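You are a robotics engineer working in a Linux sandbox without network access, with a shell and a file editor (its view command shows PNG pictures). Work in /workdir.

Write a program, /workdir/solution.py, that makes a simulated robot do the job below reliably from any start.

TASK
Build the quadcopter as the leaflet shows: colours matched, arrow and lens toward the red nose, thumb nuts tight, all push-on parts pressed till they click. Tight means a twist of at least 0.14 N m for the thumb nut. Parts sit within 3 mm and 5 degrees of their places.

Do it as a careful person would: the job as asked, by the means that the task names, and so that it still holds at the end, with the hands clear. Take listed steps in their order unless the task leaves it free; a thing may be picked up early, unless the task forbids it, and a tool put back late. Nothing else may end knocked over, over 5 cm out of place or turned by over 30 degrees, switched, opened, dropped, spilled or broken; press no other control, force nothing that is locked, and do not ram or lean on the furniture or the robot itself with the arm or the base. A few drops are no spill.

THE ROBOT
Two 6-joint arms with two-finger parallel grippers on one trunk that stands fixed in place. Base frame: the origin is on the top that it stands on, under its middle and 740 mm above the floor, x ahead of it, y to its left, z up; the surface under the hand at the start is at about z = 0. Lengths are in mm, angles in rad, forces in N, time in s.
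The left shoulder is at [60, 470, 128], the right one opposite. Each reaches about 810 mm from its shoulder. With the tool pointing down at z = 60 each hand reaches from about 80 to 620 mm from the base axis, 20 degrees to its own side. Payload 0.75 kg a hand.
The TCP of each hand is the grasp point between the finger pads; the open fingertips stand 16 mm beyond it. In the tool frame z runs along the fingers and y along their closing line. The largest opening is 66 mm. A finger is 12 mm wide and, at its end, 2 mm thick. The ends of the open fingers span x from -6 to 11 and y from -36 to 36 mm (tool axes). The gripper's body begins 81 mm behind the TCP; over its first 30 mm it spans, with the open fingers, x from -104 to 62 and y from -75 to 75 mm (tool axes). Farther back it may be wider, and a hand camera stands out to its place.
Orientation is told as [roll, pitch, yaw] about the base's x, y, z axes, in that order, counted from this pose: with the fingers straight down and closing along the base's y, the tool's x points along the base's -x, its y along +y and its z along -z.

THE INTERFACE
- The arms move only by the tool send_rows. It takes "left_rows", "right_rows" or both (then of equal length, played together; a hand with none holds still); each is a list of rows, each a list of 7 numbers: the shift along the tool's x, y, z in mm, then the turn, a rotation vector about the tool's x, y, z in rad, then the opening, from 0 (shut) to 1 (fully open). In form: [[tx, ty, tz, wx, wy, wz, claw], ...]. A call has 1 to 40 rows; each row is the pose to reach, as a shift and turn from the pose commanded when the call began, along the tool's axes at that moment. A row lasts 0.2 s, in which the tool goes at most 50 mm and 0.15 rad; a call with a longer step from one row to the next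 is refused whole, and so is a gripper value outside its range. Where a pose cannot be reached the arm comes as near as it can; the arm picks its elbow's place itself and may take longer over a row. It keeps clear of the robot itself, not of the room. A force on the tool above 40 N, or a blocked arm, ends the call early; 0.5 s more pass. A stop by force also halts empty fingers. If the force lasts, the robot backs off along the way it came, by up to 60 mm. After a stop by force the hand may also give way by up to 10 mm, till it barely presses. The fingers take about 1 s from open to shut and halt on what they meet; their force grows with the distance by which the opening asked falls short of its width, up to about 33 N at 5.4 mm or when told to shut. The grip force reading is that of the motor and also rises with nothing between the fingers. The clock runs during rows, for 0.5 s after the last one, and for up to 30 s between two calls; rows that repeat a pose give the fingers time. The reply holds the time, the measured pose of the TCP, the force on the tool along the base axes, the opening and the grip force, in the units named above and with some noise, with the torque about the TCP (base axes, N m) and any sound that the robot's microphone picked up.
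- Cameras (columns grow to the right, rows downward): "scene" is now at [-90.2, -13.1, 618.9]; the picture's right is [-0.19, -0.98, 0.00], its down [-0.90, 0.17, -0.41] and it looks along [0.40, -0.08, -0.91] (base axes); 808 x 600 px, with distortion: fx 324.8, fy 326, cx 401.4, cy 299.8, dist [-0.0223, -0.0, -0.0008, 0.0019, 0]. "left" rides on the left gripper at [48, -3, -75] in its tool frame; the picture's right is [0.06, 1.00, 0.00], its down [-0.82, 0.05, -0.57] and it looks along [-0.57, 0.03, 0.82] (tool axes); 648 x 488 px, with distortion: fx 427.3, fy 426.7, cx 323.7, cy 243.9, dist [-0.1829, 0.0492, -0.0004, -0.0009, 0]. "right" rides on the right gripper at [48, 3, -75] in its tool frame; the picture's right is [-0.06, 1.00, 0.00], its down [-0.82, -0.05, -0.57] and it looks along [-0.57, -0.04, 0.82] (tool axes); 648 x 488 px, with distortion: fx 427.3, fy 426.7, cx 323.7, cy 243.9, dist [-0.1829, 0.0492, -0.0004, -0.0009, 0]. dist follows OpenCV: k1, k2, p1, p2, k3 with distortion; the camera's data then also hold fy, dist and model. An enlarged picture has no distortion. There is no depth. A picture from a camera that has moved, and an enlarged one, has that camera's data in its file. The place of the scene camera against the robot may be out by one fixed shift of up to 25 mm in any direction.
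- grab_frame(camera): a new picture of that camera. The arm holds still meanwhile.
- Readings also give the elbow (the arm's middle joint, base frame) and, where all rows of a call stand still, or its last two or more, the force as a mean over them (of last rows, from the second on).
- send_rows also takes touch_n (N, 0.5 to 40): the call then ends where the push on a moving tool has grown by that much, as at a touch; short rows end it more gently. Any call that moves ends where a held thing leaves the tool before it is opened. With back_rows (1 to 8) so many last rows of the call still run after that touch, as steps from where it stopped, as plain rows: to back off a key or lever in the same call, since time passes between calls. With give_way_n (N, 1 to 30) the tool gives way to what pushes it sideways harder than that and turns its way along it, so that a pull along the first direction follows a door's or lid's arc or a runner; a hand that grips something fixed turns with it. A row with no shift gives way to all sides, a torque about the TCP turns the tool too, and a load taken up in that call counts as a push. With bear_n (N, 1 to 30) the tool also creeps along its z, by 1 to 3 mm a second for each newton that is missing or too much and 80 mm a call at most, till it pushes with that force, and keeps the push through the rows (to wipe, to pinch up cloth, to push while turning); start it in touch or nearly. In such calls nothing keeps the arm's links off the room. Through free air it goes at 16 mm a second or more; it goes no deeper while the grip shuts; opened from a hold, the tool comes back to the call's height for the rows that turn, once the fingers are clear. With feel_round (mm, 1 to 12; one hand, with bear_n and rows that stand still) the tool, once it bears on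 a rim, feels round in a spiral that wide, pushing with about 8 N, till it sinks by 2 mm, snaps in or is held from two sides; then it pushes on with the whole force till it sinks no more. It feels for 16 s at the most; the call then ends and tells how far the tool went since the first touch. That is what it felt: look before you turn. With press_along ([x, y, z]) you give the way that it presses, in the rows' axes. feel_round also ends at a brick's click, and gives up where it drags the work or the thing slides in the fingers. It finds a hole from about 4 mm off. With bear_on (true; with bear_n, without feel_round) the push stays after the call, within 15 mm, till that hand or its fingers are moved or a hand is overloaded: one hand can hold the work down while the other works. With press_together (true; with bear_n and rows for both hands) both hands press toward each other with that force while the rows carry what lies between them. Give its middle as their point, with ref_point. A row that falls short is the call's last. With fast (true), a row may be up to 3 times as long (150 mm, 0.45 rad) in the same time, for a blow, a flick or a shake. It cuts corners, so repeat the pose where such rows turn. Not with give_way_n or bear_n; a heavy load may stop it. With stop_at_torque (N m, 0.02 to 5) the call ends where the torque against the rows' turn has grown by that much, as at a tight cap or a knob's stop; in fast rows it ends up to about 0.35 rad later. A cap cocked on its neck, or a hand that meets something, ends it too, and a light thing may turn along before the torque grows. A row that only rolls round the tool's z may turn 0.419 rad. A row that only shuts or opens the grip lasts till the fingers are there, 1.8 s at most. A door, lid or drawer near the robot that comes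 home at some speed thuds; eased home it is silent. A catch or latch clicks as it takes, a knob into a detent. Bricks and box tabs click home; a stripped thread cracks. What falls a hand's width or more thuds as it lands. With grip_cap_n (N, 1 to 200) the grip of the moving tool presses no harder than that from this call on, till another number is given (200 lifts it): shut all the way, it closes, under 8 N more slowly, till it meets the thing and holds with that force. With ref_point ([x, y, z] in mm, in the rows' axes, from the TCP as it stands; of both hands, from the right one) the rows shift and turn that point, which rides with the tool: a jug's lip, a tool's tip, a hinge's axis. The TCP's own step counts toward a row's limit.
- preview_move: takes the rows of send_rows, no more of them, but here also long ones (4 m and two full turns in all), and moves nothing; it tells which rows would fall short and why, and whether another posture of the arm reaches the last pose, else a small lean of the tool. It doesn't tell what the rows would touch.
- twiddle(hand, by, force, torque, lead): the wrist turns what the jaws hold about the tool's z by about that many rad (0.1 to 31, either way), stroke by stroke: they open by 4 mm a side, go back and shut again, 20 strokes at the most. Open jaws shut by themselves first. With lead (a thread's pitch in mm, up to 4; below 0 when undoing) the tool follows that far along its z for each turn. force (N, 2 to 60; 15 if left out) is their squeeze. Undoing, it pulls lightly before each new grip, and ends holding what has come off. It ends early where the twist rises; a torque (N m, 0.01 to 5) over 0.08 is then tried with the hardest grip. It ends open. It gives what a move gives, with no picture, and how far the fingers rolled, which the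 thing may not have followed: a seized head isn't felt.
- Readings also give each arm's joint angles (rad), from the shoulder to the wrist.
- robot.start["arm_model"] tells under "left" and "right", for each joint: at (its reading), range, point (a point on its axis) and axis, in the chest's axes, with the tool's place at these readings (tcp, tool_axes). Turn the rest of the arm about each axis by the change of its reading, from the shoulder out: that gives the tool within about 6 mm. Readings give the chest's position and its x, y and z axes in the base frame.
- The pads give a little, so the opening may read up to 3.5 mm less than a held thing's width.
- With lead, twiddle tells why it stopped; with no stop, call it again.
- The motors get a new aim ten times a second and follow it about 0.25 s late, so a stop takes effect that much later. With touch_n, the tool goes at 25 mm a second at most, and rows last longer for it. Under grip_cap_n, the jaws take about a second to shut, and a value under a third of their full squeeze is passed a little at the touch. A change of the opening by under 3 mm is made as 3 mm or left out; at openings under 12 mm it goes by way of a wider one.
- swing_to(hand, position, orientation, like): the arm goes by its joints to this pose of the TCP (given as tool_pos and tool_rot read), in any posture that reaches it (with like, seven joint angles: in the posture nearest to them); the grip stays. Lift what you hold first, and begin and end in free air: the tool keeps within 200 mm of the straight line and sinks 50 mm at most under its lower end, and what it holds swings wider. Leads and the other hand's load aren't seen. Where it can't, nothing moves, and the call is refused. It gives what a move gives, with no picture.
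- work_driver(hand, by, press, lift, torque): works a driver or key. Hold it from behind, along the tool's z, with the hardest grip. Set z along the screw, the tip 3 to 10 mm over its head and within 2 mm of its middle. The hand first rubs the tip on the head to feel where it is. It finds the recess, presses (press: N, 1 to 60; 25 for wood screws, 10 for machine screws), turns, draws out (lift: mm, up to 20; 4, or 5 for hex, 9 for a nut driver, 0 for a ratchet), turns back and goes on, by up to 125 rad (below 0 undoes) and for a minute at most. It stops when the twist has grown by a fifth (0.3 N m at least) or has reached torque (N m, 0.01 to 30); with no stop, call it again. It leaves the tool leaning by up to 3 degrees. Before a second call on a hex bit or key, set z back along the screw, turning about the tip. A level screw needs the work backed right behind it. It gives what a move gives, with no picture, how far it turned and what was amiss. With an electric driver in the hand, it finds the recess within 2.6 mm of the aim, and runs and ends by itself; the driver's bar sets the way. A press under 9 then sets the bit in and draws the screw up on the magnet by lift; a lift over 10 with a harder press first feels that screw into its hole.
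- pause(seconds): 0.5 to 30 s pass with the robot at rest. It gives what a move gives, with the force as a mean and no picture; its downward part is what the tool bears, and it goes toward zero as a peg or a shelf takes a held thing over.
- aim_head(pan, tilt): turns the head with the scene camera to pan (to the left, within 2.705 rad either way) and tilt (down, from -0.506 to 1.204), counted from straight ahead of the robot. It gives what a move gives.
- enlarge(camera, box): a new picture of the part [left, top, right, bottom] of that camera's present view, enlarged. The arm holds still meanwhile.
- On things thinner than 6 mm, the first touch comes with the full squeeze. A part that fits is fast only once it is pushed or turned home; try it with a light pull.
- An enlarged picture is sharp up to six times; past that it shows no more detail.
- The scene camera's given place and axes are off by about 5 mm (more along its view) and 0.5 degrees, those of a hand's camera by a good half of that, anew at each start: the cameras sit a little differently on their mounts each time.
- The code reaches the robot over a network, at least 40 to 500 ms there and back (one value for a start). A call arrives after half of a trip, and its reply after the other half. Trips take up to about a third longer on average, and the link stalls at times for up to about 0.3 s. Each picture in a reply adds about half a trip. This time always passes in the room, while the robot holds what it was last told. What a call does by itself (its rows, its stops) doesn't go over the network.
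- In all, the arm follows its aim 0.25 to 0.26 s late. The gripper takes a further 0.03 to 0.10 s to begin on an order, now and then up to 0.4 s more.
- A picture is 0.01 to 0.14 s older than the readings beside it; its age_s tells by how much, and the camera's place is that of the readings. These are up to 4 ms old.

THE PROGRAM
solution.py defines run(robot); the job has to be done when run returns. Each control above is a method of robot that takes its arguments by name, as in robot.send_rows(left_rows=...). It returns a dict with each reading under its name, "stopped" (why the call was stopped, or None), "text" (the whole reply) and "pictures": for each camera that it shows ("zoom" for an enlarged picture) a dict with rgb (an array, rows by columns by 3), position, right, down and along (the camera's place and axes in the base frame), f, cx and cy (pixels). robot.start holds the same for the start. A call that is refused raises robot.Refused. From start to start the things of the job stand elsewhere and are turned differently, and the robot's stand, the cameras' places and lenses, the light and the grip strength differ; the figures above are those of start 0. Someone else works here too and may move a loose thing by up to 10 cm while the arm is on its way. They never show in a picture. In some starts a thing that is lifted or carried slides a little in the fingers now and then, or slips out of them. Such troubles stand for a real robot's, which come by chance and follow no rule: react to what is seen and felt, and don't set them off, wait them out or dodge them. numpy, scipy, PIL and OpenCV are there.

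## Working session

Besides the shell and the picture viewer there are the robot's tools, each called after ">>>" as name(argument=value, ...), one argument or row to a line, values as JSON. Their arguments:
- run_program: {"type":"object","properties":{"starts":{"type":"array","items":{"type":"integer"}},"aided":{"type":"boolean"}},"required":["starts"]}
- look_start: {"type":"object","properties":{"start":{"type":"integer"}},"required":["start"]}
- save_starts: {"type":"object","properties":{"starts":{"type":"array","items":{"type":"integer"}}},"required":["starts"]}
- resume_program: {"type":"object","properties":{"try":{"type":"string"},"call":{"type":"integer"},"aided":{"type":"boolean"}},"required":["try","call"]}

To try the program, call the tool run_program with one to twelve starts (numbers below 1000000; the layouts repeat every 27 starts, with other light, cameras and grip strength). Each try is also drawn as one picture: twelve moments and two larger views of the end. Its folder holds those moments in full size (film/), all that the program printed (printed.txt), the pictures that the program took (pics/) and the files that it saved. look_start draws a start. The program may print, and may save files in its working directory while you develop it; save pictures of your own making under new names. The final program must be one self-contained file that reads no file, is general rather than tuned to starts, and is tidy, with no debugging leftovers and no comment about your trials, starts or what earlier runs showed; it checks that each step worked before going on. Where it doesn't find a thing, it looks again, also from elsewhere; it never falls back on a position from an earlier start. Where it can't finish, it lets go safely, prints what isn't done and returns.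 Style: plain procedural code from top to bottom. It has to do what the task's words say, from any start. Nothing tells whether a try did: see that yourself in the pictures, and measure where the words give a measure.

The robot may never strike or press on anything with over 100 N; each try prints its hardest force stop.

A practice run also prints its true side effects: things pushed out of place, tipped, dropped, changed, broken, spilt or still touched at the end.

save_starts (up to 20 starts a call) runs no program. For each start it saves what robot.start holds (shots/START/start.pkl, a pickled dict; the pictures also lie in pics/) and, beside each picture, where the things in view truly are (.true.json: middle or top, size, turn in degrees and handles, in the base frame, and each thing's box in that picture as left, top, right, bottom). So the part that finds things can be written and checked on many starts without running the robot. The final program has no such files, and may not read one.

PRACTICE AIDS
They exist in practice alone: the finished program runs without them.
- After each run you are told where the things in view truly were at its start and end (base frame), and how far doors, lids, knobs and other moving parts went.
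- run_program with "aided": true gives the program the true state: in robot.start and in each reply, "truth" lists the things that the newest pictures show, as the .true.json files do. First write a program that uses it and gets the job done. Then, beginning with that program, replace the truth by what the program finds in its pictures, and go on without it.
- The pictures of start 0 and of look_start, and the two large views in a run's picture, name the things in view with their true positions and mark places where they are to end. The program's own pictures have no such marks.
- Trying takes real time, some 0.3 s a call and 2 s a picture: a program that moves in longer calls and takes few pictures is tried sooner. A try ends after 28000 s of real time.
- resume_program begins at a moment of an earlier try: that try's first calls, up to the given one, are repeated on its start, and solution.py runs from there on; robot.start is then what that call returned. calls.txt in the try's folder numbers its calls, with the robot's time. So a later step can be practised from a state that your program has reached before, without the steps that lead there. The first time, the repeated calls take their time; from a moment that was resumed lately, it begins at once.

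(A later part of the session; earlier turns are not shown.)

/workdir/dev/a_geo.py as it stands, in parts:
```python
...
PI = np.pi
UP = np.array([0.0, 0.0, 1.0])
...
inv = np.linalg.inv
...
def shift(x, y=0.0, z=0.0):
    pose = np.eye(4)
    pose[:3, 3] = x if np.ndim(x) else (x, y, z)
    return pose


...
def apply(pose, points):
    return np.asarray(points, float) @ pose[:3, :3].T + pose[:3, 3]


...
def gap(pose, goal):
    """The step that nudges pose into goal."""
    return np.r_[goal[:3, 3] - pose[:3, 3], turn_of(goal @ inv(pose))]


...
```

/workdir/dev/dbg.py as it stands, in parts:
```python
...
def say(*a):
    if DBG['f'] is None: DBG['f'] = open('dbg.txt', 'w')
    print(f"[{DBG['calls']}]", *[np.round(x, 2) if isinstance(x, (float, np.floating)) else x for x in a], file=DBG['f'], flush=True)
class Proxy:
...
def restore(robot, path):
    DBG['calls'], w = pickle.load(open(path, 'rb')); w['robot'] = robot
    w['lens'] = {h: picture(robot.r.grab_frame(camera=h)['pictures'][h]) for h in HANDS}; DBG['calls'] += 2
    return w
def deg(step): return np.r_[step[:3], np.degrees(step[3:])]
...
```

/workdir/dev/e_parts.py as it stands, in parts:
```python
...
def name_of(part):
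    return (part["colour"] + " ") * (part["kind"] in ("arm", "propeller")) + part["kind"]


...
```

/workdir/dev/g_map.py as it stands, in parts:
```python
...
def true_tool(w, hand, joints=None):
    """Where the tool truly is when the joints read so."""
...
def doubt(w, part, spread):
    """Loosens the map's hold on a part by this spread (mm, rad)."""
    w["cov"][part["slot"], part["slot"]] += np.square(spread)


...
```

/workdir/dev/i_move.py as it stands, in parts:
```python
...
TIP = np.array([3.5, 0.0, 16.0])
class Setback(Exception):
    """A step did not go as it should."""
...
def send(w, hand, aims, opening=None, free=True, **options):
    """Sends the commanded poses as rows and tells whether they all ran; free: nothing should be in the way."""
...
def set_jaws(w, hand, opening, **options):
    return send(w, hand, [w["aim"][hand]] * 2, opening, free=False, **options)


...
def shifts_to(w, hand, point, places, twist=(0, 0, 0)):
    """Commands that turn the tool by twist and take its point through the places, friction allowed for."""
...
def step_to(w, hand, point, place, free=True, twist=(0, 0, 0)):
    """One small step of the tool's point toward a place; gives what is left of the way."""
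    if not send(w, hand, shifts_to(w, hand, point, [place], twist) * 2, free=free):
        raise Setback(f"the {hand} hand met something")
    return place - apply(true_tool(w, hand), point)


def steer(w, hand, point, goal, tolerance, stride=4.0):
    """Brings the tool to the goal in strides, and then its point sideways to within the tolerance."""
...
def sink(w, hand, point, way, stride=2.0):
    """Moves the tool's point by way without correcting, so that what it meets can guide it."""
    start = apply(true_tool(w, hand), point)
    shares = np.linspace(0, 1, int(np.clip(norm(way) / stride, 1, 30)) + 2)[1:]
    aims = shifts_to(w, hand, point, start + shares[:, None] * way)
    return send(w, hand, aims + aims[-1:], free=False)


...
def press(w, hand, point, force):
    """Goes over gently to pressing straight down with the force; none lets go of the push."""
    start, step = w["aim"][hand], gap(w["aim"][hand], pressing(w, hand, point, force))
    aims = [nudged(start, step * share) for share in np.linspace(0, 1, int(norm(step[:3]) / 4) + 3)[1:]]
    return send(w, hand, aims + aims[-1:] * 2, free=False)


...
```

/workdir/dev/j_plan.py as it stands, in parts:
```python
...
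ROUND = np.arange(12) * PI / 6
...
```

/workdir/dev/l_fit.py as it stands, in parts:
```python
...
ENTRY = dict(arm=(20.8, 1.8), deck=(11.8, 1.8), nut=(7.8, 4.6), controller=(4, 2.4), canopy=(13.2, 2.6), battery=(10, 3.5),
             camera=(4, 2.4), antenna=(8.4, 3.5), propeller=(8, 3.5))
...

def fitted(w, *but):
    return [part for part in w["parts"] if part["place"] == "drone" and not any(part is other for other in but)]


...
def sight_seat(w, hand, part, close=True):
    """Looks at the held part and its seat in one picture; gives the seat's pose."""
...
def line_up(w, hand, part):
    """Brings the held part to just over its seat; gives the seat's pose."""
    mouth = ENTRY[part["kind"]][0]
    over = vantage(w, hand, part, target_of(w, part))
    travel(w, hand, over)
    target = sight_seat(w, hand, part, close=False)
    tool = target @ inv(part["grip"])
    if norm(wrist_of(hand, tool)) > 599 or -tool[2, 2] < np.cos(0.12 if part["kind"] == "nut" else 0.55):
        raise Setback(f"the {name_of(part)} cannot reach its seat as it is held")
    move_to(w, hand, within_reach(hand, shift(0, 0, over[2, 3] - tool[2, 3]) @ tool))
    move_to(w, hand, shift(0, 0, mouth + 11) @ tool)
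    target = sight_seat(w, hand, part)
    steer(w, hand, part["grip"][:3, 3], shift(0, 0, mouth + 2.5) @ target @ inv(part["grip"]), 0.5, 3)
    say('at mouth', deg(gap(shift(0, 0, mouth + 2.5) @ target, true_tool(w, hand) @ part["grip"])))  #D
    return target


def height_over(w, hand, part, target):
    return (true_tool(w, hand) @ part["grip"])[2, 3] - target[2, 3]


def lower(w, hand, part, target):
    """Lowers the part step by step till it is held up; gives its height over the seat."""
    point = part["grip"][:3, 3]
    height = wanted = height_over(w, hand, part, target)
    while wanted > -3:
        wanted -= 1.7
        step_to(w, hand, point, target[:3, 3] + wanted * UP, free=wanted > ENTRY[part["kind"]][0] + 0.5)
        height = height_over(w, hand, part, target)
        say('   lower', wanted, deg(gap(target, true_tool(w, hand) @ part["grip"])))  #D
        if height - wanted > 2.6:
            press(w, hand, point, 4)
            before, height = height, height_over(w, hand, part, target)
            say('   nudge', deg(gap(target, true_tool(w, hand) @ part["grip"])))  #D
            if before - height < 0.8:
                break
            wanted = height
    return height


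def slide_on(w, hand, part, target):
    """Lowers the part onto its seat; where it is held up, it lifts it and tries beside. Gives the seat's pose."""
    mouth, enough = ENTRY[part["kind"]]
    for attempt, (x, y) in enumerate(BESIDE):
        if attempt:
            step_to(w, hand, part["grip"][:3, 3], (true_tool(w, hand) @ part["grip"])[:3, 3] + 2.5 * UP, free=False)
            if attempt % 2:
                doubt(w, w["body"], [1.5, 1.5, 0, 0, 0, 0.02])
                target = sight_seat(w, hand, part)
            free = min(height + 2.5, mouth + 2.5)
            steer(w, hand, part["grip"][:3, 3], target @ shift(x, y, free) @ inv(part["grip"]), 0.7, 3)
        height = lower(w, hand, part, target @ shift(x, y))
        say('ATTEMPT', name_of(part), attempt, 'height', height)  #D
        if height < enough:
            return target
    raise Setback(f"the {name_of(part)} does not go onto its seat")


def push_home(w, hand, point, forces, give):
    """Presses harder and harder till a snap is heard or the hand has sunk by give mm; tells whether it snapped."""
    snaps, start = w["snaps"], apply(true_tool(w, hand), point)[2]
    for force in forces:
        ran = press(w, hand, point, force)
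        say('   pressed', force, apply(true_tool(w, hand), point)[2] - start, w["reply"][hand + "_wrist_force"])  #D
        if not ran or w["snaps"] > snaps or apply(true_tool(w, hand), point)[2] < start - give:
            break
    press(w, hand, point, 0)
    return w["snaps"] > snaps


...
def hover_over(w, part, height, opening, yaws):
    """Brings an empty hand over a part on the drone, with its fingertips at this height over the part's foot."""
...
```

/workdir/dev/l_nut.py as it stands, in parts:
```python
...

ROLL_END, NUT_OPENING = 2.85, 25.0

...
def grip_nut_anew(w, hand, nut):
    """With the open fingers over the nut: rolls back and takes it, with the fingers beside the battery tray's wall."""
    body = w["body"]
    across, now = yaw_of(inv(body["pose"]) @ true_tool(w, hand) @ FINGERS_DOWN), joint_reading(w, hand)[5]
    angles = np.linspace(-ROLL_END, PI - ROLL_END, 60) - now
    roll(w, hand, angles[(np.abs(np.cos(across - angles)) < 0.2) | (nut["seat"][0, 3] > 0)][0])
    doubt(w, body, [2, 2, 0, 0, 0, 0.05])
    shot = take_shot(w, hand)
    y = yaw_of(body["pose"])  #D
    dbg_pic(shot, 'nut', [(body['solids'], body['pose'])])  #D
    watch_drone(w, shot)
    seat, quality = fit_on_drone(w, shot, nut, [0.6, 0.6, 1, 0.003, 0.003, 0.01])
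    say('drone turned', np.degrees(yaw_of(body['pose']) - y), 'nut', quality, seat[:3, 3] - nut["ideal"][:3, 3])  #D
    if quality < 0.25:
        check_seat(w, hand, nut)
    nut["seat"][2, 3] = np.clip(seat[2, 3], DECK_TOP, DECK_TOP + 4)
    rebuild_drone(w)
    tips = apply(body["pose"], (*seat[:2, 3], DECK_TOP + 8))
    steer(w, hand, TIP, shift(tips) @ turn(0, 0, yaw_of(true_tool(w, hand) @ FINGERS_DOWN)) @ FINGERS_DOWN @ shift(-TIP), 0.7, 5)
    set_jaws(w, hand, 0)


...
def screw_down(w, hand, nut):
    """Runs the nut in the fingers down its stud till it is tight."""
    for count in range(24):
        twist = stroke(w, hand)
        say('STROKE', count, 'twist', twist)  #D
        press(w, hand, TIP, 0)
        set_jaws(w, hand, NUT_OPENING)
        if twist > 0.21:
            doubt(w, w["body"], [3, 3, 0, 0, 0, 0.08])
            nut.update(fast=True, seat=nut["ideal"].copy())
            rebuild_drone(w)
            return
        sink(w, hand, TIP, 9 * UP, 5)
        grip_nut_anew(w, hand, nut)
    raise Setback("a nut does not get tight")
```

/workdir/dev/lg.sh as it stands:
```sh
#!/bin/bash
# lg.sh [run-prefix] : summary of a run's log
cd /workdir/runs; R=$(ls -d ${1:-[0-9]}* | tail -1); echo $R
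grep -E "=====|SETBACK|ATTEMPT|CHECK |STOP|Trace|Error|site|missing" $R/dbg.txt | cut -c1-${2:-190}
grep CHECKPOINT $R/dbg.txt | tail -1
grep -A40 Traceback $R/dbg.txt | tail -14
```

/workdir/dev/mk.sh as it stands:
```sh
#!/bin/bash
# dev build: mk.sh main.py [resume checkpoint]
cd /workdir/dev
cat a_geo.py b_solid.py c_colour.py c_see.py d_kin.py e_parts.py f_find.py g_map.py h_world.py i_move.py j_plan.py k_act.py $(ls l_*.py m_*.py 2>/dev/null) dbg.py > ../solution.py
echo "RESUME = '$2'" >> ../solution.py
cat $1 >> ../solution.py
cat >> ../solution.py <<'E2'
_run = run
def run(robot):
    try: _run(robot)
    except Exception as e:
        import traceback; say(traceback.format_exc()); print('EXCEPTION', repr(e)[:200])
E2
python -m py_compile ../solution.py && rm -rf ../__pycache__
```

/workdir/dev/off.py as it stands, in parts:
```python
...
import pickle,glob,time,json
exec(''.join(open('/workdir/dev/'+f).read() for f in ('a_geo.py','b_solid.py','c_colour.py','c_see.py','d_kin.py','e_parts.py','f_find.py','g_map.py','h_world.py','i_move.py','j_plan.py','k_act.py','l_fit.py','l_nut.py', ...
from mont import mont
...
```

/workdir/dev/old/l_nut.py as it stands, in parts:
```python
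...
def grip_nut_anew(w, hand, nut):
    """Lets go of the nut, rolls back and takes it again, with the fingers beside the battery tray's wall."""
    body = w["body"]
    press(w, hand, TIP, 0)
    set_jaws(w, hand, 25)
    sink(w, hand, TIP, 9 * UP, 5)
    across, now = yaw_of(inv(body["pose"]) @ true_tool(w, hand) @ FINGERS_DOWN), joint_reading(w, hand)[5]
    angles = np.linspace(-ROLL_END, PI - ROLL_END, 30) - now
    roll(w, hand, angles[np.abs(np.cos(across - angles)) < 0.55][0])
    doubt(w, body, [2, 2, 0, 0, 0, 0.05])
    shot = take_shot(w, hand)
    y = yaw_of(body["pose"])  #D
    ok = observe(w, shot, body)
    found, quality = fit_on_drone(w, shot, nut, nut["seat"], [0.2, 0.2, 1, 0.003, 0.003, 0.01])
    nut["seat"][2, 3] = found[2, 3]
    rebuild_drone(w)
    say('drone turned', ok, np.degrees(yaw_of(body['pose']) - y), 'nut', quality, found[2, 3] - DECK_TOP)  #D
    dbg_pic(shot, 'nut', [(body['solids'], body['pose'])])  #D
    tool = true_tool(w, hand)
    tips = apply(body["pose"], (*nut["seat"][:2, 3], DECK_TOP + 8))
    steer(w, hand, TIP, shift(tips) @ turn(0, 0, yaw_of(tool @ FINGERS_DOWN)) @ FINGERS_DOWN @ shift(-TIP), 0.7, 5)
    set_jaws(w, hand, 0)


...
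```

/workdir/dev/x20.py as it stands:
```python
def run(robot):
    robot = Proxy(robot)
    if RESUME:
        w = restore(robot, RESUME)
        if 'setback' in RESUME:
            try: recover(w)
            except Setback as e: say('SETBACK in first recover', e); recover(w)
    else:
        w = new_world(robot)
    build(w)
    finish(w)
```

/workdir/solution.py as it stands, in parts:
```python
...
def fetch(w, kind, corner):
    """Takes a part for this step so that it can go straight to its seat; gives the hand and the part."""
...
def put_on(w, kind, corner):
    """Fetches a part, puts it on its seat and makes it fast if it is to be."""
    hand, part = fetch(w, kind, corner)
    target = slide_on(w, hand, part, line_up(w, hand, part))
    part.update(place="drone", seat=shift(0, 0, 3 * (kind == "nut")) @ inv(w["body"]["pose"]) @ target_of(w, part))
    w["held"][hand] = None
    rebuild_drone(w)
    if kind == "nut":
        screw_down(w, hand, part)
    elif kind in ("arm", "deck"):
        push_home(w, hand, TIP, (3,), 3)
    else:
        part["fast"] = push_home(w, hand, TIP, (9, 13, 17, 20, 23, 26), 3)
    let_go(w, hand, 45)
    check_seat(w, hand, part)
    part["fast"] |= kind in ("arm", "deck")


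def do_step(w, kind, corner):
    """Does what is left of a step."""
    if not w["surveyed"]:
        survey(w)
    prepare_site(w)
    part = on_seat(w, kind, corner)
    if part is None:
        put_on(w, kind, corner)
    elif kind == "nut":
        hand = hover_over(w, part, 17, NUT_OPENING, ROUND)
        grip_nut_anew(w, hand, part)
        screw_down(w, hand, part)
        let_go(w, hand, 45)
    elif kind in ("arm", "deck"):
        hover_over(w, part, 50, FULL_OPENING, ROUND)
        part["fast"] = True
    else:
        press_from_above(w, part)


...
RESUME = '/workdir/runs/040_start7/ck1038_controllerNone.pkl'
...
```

```bash
cd /workdir/runs; R=$(ls -d 0*|tail -1); grep -E "FINE|lag|J2|Error" $R/dbg.txt | cut -c1-170
```

```text
[1081] FINE [0, 4] [[0.8, -1.0], [0.7, 0.0], [0.7, -0.1], [-0.3, -0.0], [-0.3, -0.0], [-0.3, -0.1], [-0.2, -0.2]]
[1081]   lag/half [-1.47 -0.93  1.12 -0.12 -0.92 -1.57]
[1082]   J2 [ 0.15  0.21 -0.19] lateral surprise [0.16 0.24] [ 0.7   0.58 -0.4  -1.97 -0.78 -0.89]
[1083]   J2 [ 0.15  0.5  -1.49] lateral surprise [0.22 0.73] [ 0.88  2.87  0.03 -1.95 -3.5  -0.8 ]
[1084]   J2 [-0.05  0.08 -3.89] lateral surprise [0.15 0.67] [  1.01   3.49   7.19  -1.89 -11.28  -0.95]
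[1093] FINE [3, 4] [[0.4, 0.2], [0.4, -0.2], [0.1, 1.0], [-0.3, 0.0], [-0.3, -0.1], [-0.3, -0.1], [0.4, -0.2]]
[1093]   lag/half [ 0.52 -0.55 -0.86 -0.11  0.26 -1.66]
[1094]   J2 [0.24 0.69 0.1 ] lateral surprise [0.24 0.67] [ 0.28 -0.96  1.27 -0.71 -4.61 -3.73]
[1095]   J2 [ 0.01  0.43 -0.61] lateral surprise [0.04 0.53] [ 0.03  0.66  0.88  0.58 -3.3  -4.22]
[1096]   J2 [ 0.08  0.1  -3.51] lateral surprise [0.26 0.64] [-0.41  6.86  0.01  0.93 -3.26 -3.73]
[1102] FINE [0, 2] [[-0.4, -1.4], [-0.3, -1.1], [-0.3, -1.2], [0.1, -0.2], [0.1, -0.0]]
[1102]   lag/half [ 0.89  0.17 -1.91 -0.83  0.67 -0.6 ]
[1103]   J2 [0.56 0.75 0.01] lateral surprise [0.56 0.75] [ 0.36  0.94 -1.77 -2.23 -2.04  0.75]
[1104]   J2 [ 0.56  0.95 -0.09] lateral surprise [0.56 0.97] [ 0.48  1.76 -2.88 -2.23 -1.76  0.88]
[1105]   J2 [ 0.36  1.25 -0.5 ] lateral surprise [0.38 1.33] [ 1.03  2.97 -3.65 -2.21 -2.22  1.41]
[1111] FINE [0, 4] [[-0.5, 0.9], [-0.3, 0.1], [-0.2, 0.0], [-0.4, -1.2], [0.1, -0.0]]
[1111]   lag/half [-1.34 -0.65 -0.09  0.4   0.24  0.07]
[1112]   J2 [-0.05 -0.68 -0.3 ] lateral surprise [-0.03 -0.64] [-1.08  1.07 -0.75  1.84  3.59 -3.38]
[1113]   J2 [-0.04 -0.63 -1.  ] lateral surprise [ 0.01 -0.48] [-0.77  3.51 -2.63  1.18  4.91 -2.87]
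[1114]   J2 [ 0.09  0.68 -1.61] lateral surprise [0.17 0.93] [-0.11  4.41 -2.25  0.94 -1.77 -2.39]
[1124] FINE [3, 4] [[-0.1, 1.0], [0.1, -1.4], [-0.4, -0.1], [-0.4, -0.2], [1.2, -0.1], [-0.5, -0.8], [-0.5, -0.6]]
[1124]   lag/half [-0.7  -0.21  0.69 -2.38 -1.81  1.33]
[1125]   J2 [ 1.4   1.06 -1.98] lateral surprise [1.49 1.36] [-0.33  3.57  0.4  -3.8  -8.43  0.22]
[1126]   J2 [ 1.23  0.75 -3.36] lateral surprise [1.39 1.26] [ 0.91  7.27 -1.31 -6.4  -6.06  2.14]
[1127]   J2 [ 1.72  0.06 -6.25] lateral surprise [2.03 1.  ] [ -0.37  10.86   2.35  -6.43 -10.12   0.77]
[1136] FINE [0, 2] [[-0.3, 0.9], [-0.3, 0.7], [-0.2, -0.8], [-0.1, -1.2], [-0.3, -0.1], [0.1, 0.3], [1.2, -0.4]]
[1136]   lag/half [ 1.93 -0.59 -0.73  0.41 -1.4   1.96]
[1137]   J2 [-0.12  1.22 -0.93] lateral surprise [-0.07  1.36] [ 0.1   0.32  2.48  2.09 -8.54  1.29]
[1138]   J2 [-0.24  0.78 -2.02] lateral surprise [-0.14  1.09] [ 0.12  4.97 -1.8   2.   -2.55  0.56]
[1139]   J2 [-0.24  0.35 -4.51] lateral surprise [-0.01  1.05] [ 0.19 10.15 -2.25  1.3  -2.2  -0.15]
[1148] FINE [0, 4] [[0.8, 1.1], [0.7, -0.5], [0.4, -0.2], [0.3, 0.4], [0.3, 0.3], [0.3, 0.1], [-0.2, -0.2]]
[1148]   lag/half [-0.83 -0.75 -0.22 -0.02 -1.25 -0.98]
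[1149]   J2 [0.77 1.22 0.2 ] lateral surprise [0.76 1.19] [ 0.24  0.01 -0.84 -2.23 -5.2   0.59]
[1150]   J2 [ 0.77  1.22 -0.1 ] lateral surprise [0.78 1.23] [ 0.25  0.34 -0.38 -2.26 -5.93 -1.42]
[1151]   J2 [ 0.37  0.39 -3.  ] lateral surprise [0.53 0.86] [  0.5   -0.19  10.53  -2.18 -16.31  -1.48]
[1159] FINE [3, 4] [[0.4, -1.0], [0.1, 2.1], [-0.1, 1.6], [0.0, -0.5], [-0.3, -1.3], [-0.4, 0.7], [-0.1, 0.8]]
[1159]   lag/half [ 0.47  0.69 -0.15 -0.16 -1.2   0.19]
[1160]   J2 [0.61 1.75 0.18] lateral surprise [0.6  1.72] [-0.63  0.98 -2.58  1.3  -5.33 -1.11]
[1161]   J2 [ 0.13  0.32 -3.28] lateral surprise [0.3  0.82] [ 0.79  6.56 -0.23 -1.88 -3.84  1.12]
[1162]   J2 [-0.09  0.29 -4.29] lateral surprise [0.13 0.95] [ 0.92  8.25  0.28 -1.22 -4.76  1.09]
[1171] FINE [0, 2] [[0.1, 0.2], [0.2, 0.2], [0.3, -0.0], [0.3, -0.0], [0.3, -0.1], [0.3, -0.1], [0.2, 0.0]]
[1171]   lag/half [ 2.25 -0.76  0.27  0.41  0.24 -0.11]
[1172]   J2 [-0.1  -0.34  0.11] lateral surprise [-0.1  -0.36] [ 0.25  0.14 -0.59 -0.67  2.32  0.49]
[1173]   J2 [ 0.   0.2 -0.1] lateral surprise [0.01 0.22] [ 0.12  0.81 -1.08  0.    0.27  0.13]
[1174]   J2 [-0.35 -0.11 -2.17] lateral surprise [-0.24  0.23] [ 2.09  4.65 -0.66 -3.52 -0.02  3.94]
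[1181] FINE [0, 4] [[0.6, -1.1], [0.4, 0.9], [0.3, 0.0], [0.3, 0.0], [0.3, -0.0], [0.2, -0.0], [0.1, -0.1]]
[1181]   lag/half [2.81 0.66 0.56 0.78 0.13 1.66]
[1182]   J2 [ 0.11 -0.15 -1.19] lateral surprise [0.17 0.03] [ 0.01  2.3   0.09 -0.65 -0.49  0.14]
[1183]   J2 [-0.23 -0.44 -2.99] lateral surprise [-0.08  0.02] [ 0.08  5.55  0.61  0.29 -0.79  0.04]
[1184]   J2 [-0.32 -0.58 -3.59] lateral surprise [-0.14 -0.04] [ 0.45  7.08  0.   -0.35  0.17  0.6 ]
[1192] FINE [3, 4] [[0.1, 0.5], [0.1, 0.7], [0.1, -0.3], [-0.0, 1.1], [-0.1, -0.4], [-0.2, -0.6], [0.7, 0.8]]
[1192]   lag/half [ 0.92 -0.26  0.51  1.43  0.21  0.02]
[1193]   J2 [ 0.2   0.39 -0.9 ] lateral surprise [0.24 0.52] [-0.13  2.49 -1.33 -0.   -1.15 -0.16]
[1194]   J2 [ 0.2   0.22 -2.  ] lateral surprise [0.3  0.51] [-0.49  1.2   4.65  0.66 -7.73 -0.86]
[1195]   J2 [-1.09 -0.06 -5.12] lateral surprise [-0.85  0.67] [ 0.63  8.51  2.65  3.38 -4.9   1.97]
[1201] FINE [0, 2] [[-0.0, -0.3], [0.2, 0.4], [0.2, 0.6], [0.0, -0.1]]
[1201]   lag/half [ 0.86 -0.77  0.42  0.38  1.27  2.34]
[1202]   J2 [ 0.    0.09 -0.8 ] lateral surprise [0.04 0.21] [ 0.06  1.1   0.81  0.02 -1.92 -0.01]
[1203]   J2 [-0.1   0.22 -2.41] lateral surprise [0.02 0.59] [ 0.06  1.45  5.71  0.74 -9.04 -0.43]
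[1204]   J2 [-0.66 -2.28 -7.48] lateral surprise [-0.29 -1.14] [-0.16 10.91  6.82  0.31 -2.89  0.7 ]
```

```bash
cd /workdir/dev; cat > x22.py <<'E'
def wiggle(w, hand, part, target, radii, depth):
    point = part['grip'][:3,3]
    here = apply(true_tool(w, hand), point)
    centre = np.r_[target[:2,3], here[2] - depth]
    places = [centre + r * np.array([np.cos(a), np.sin(a), 0]) for r in radii for a in np.arange(6) * PI / 3] + [centre]
    aims = shifts_to(w, hand, point, places)
    send(w, hand, aims + aims[-1:], free=False)
def run(robot):
    robot = Proxy(robot)
    w = restore(robot, RESUME)
    ENTRY['canopy'] = (5, 3.3)
    hand, part = fetch(w, 'canopy', None)
    target = line_up(w, hand, part); point = part['grip'][:3,3]
    rng = np.random.default_rng(0)
    for t in range(18):
        a = rng.uniform(0, 2*PI); off = shift(1.3*np.cos(a), 1.3*np.sin(a))
        steer(w, hand, point, shift(0,0,7.5) @ off @ target @ inv(part['grip']), 0.7, 3)
        for z in (5.5, 3.5): step_to(w, hand, point, (off @ target)[:3,3] + z * UP, free=False)
        before = deg(gap(target, true_tool(w, hand) @ part["grip"]))
        mode = [((1.5, 2.5), 2.5), ((2.5, 4), 2.5), ((2, 3, 4), 1.2)][t % 3]
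        wiggle(w, hand, part, off @ target, *mode)
        after = deg(gap(target, true_tool(w, hand) @ part["grip"]))
        step_to(w, hand, point, (true_tool(w, hand) @ part["grip"])[:3, 3] - 3 * UP, free=False)
        h = height_over(w, hand, part, target)
        sink(w, hand, point, (9 - h) * UP, 3)
        doubt(w, w["body"], [2, 2, 0, 0, 0, 0.02]); old = target
        target = sight_seat(w, hand, part); point = part['grip'][:3,3]
        say('WIG', mode, 'before', before[:3], 'after', after[:3], 'h', h, 'moved', deg(gap(old, target))[[0,1,5]])
E
./mk.sh x22.py /workdir/runs/040_start7/ck1038_controllerNone.pkl
```

```text
(no output)
```

>>> resume_program(
  try="040_start7",
  call=1038,
)

```text
start 7: the program ran to its end; ended at 1873 s after 211 calls; force stops 0; side effects: qc canopy is still touched; picture: runs/042_start7/film.png
truly, at the start (base frame, mm): drone body middle [172.0, 27.0, 15.0], turned 16.0 degrees; motor arm middle [223.0, 246.0, 19.0], turned 63.0 degrees; motor arm middle [250.0, 392.0, 19.0], turned 115.0 degrees; motor arm middle [377.0, 233.0, 19.0], turned 80.0 degrees; motor arm middle [320.0, 399.0, 19.0], turned 99.0 degrees; top deck middle [492.0, 420.0, 7.0], turned 10.0 degrees; flight controller middle [314.0, 143.0, 7.0], turned 159.0 degrees; canopy middle [259.0, -237.0, 12.0], turned -15.0 degrees; battery pack middle [116.0, -178.0, 13.0], turned 101.0 degrees; antenna middle [456.0, 231.0, 8.0], turned -147.0 degrees; propeller middle [645.0, -300.0, 9.0], turned 146.0 degrees; propeller middle [243.0, -348.0, 9.0], turned 21.0 degrees; propeller middle [381.0, -319.0, 9.0], turned -34.0 degrees; thumb nut middle [353.0, -10.0, 7.0], turned 145.0 degrees; thumb nut middle [463.0, -180.0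, 7.0], turned 43.0 degrees; quadcopter leaflet middle [628.0, 8.0, 133.0], turned -84.0 degrees
truly, at the end (base frame, mm): drone body middle [212.0, 25.0, 15.0], turned -179.0 degrees; motor arm middle [269.0, 67.0, 22.0], turned 48.0 degrees; motor arm middle [271.0, -48.0, 22.0], turned -44.0 degrees; motor arm middle [158.0, -51.0, 22.0], turned -132.0 degrees; motor arm middle [154.0, 62.0, 22.0], turned 139.0 degrees; top deck middle [213.0, -11.0, 24.0], turned -179.0 degrees; flight controller middle [213.0, 7.0, 28.0], turned -179.0 degrees; canopy middle [213.0, 8.0, 42.0], turned 1.0 degrees; battery pack middle [116.0, -178.0, 13.0], turned 101.0 degrees; propeller middle [350.0, -157.0, 9.0], turned 0.0 degrees; propeller middle [243.0, -348.0, 9.0], turned 21.0 degrees; propeller middle [381.0, -319.0, 9.0], turned -34.0 degrees; thumb nut middle [247.0, -26.0, 27.0], turned -169.0 degrees; thumb nut middle [246.0, 42.0, 27.0], turned -166.0 degrees; thumb nut middle [179.0, -27.0, 27.0], turned -65.0 degrees; thumb nut middle [178.0, 41.0, 27.0], turned -108.0 degrees
```

```bash
cd /workdir/runs; R=$(ls -d 0*|tail -1); grep -E "WIG|Error|Setback|snap" $R/dbg.txt | cut -c1-170
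```

```text
[1078] WIG ((1.5, 2.5), 2.5) before [0.03 0.77 6.79] after [-1.98 -0.3   4.7 ] h 4.79 moved [-0.47 -0.96  0.  ]
[1089] WIG ((2.5, 4), 2.5) before [-0.42  1.57  4.94] after [0.06 0.79 2.51] h 2.4 moved [-0.03  0.43  0.06]
[1100] WIG ((2, 3, 4), 1.2) before [1.3  1.19 5.45] after [0.07 0.39 3.96] h 2.54 moved [ 0.01 -0.48  0.11]
[1111] WIG ((1.5, 2.5), 2.5) before [2.09 1.05 5.15] after [1.01 0.57 5.24] h 5.33 moved [0.21 0.93 0.04]
[1121] WIG ((2.5, 4), 2.5) before [1.13 0.42 5.36] after [ 0.3  -0.52  2.88] h 2.36 moved [ 0.96  1.11 -0.23]
[1131] WIG ((2, 3, 4), 1.2) before [1.4  0.43 5.59] after [ 0.58 -2.5   3.1 ] h 2.57 moved [ 0.85 -1.53  0.02]
[1144] WIG ((1.5, 2.5), 2.5) before [-0.35 -0.36  5.15] after [-0.46 -1.3   2.36] h 2.23 moved [-0.59 -1.23 -0.02]
[1152] WIG ((2.5, 4), 2.5) before [-0.05 -2.55  4.93] after [-2.05 -1.77  4.92] h 4.98 moved [-0.03 -1.32  0.27]
[1162] WIG ((2, 3, 4), 1.2) before [-0.65  0.64  5.04] after [-2.3  -2.82  3.17] h 2.06 moved [-1.95 -2.77 -0.22]
[1171] WIG ((1.5, 2.5), 2.5) before [1.79 1.03 5.73] after [0.48 0.28 5.41] h 5.51 moved [-0.03  0.39  0.02]
[1180] WIG ((2.5, 4), 2.5) before [ 0.74 -0.61  5.26] after [ 0.18 -1.5   3.23] h 2.31 moved [ 0.6  -0.26 -0.22]
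[1188] WIG ((2, 3, 4), 1.2) before [1.49 0.4  5.11] after [ 1.29 -0.71  3.54] h 2.4 moved [1.49 0.37 0.18]
[1196] WIG ((1.5, 2.5), 2.5) before [ 1.11 -0.94  5.34] after [ 0.81 -0.8   4.93] h 4.93 moved [ 0.49  0.43 -0.07]
[1206] WIG ((2.5, 4), 2.5) before [1.35 0.81 5.62] after [-0.22  0.43  2.9 ] h 2.99 moved [ 0.15  0.95 -0.12]
[1219] WIG ((2, 3, 4), 1.2) before [ 0.15 -0.96  5.09] after [-1.33 -2.78  2.29] h 1.97 moved [-1.51 -3.4  -0.1 ]
[1227] WIG ((1.5, 2.5), 2.5) before [0.5  1.53 5.29] after [-0.12  0.87  2.5 ] h 2.1 moved [ 0.23  1.79 -0.08]
[1237] WIG ((2.5, 4), 2.5) before [ 0.37 -0.74  4.73] after [-0.14 -1.92  2.32] h 1.8 moved [ 0.09 -1.62 -0.11]
[1249] WIG ((2, 3, 4), 1.2) before [-0.93  0.84  5.29] after [-1.61 -0.91  2.33] h 2.0 moved [-1.43  0.32  0.08]
```

```bash
cd /workdir/dev; python - <<'E'
s=open('l_fit.py').read()
a=s.index('ENTRY = '); b=s.index('def fitted')
s=s[:a]+'''ENTRY = dict(arm=(20.8, 2.2), deck=(11.8, 2.2), nut=(7.8, 5.3), controller=(4.5, 3.2), canopy=(5, 3.6), battery=(10, 5),
             camera=(4.5, 3.2), antenna=(8.4, 5.5), propeller=(8, 4.5))
DRONE_HEIGHT = 68.0
BESIDE = [(0, 0), (0, 0), (1, 1), (-1, -1), (1, -1), (-1, 1)]


'''+s[b:]
a=s.index('def lower('); b=s.index('def push_home')
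s=s[:a]+'''def circle(w, hand, point):
    """Circles lightly on the rim that holds the tool's point up, so that the part can drop in."""
    centre = apply(true_tool(w, hand), point) - 1.2 * UP
    places = [centre + radius * np.array([np.cos(a), np.sin(a), 0]) for radius in (2, 3, 4) for a in np.arange(6) * PI / 3]
    send(w, hand, shifts_to(w, hand, point, places + [centre] * 2), free=False)
    doubt(w, w["body"], [2, 2, 0, 0, 0, 0.03])


def lower(w, hand, part, place):
    """Lowers the part toward the place till it is held up; gives its height over the place."""
    point, (mouth, enough), circled = part["grip"][:3, 3], ENTRY[part["kind"]], False
    height = wanted = height_over(w, hand, part, place)
    while wanted > -3:
        wanted -= 1.7 if wanted < 6 or wanted > mouth - 4 else 3.5
        step_to(w, hand, point, place + wanted * UP, free=wanted > mouth + 0.5)
        height = height_over(w, hand, part, place)
        say('   lower', wanted, apply(true_tool(w, hand), point) - place)  #D
        if height - wanted > 2.6:
            press(w, hand, point, 4)
            before, height = height, height_over(w, hand, part, place)
            say('   nudge', apply(true_tool(w, hand), point) - place)  #D
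            if before - height < 0.8:
                if circled or height < enough:
                    break
                circle(w, hand, point)
                say('   CIRCLE', apply(true_tool(w, hand), point) - place)  #D
                place, circled = np.r_[apply(true_tool(w, hand), point)[:2], place[2]], True
            wanted = height_over(w, hand, part, place)
    return height


def slide_on(w, hand, part, target):
    """Lowers the part onto its seat; where it is held up, it lifts it, looks again and tries beside."""
    mouth, enough = ENTRY[part["kind"]]
    for x, y in BESIDE:
        height = lower(w, hand, part, apply(target, (x, y, 0)))
        say('ATTEMPT', name_of(part), (x, y), 'height', height)  #D
        if height < enough:
            return
        sink(w, hand, part["grip"][:3, 3], 4 * UP)
        doubt(w, w["body"], [1.5, 1.5, 0, 0, 0, 0.02])
        target = sight_seat(w, hand, part)
        steer(w, hand, part["grip"][:3, 3], target @ shift(0, 0, min(height, mouth) + 2.5) @ inv(part["grip"]), 0.8, 3)
    raise Setback(f"the {name_of(part)} does not go onto its seat")


'''+s[b:]
s=s.replace('''def height_over(w, hand, part, target):
    return (true_tool(w, hand) @ part["grip"])[2, 3] - target[2, 3]
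''','''def height_over(w, hand, part, place):
    return (true_tool(w, hand) @ part["grip"])[2, 3] - place[2]
''')
s=s.replace('''@ target @ inv(part["grip"]), 0.5, 3)''','''@ target @ inv(part["grip"]), 0.7, 3)''')
open('l_fit.py','w').write(s)
s=open('m_main.py').read()
s=s.replace("    target = slide_on(w, hand","    slide_on(w, hand")
s=s.replace("hover_over(w, part, 17, NUT_OPENING, ROUND)","hover_over(w, part, 21, NUT_OPENING, ROUND)")
open('m_main.py','w').write(s)
s=open('l_nut.py').read()
s=s.replace("ROLL_END, NUT_OPENING = 2.85, 25.0","ROLL_END, NUT_OPENING = 2.85, 32.0")
s=s.replace('''[0])
    doubt(w, body, [2, 2''','''[0],
         opening=NUT_OPENING)
    doubt(w, body, [2, 2''')
s=s.replace("        set_jaws(w, hand, NUT_OPENING)\n","        set_jaws(w, hand, 25)\n")
s=s.replace("sink(w, hand, TIP, 9 * UP, 5)","sink(w, hand, TIP, 13 * UP, 5)")
s=s.replace("@ shift(-TIP), 0.7, 5)","@ shift(-TIP), 0.9, 6)")
open('l_nut.py','w').write(s)
E
sed -i 's/"=====|SETBACK|ATTEMPT|CHECK |STOP|Trace|Error|site|missing"/"${PAT:-=====|SETBACK|ATTEMPT|CHECK |STOP|Trace|Error|site|missing}"/' lg.sh
cat > sm.sh <<'E'
#!/bin/bash
# sm.sh run-prefix : short summary of all runs with this prefix
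cd /workdir/runs
for R in $1*; do echo "== $R $(grep CHECKPOINT $R/dbg.txt | tail -1) attempts $(grep -c ATTEMPT $R/dbg.txt) circles $(grep -c CIRCLE $R/dbg.txt) carries $(grep -c '= carry' $R/dbg.txt) $(grep missing $R/dbg.txt)"
grep -E "SETBACK|STOP|Error|TEXT" $R/dbg.txt | grep -vE "heard: snap'\]|torque grew" | cut -c1-${2:-170} | head -${3:-14}; done
E
chmod +x sm.sh; ./mk.sh x20.py
```

```text
(no output)
```

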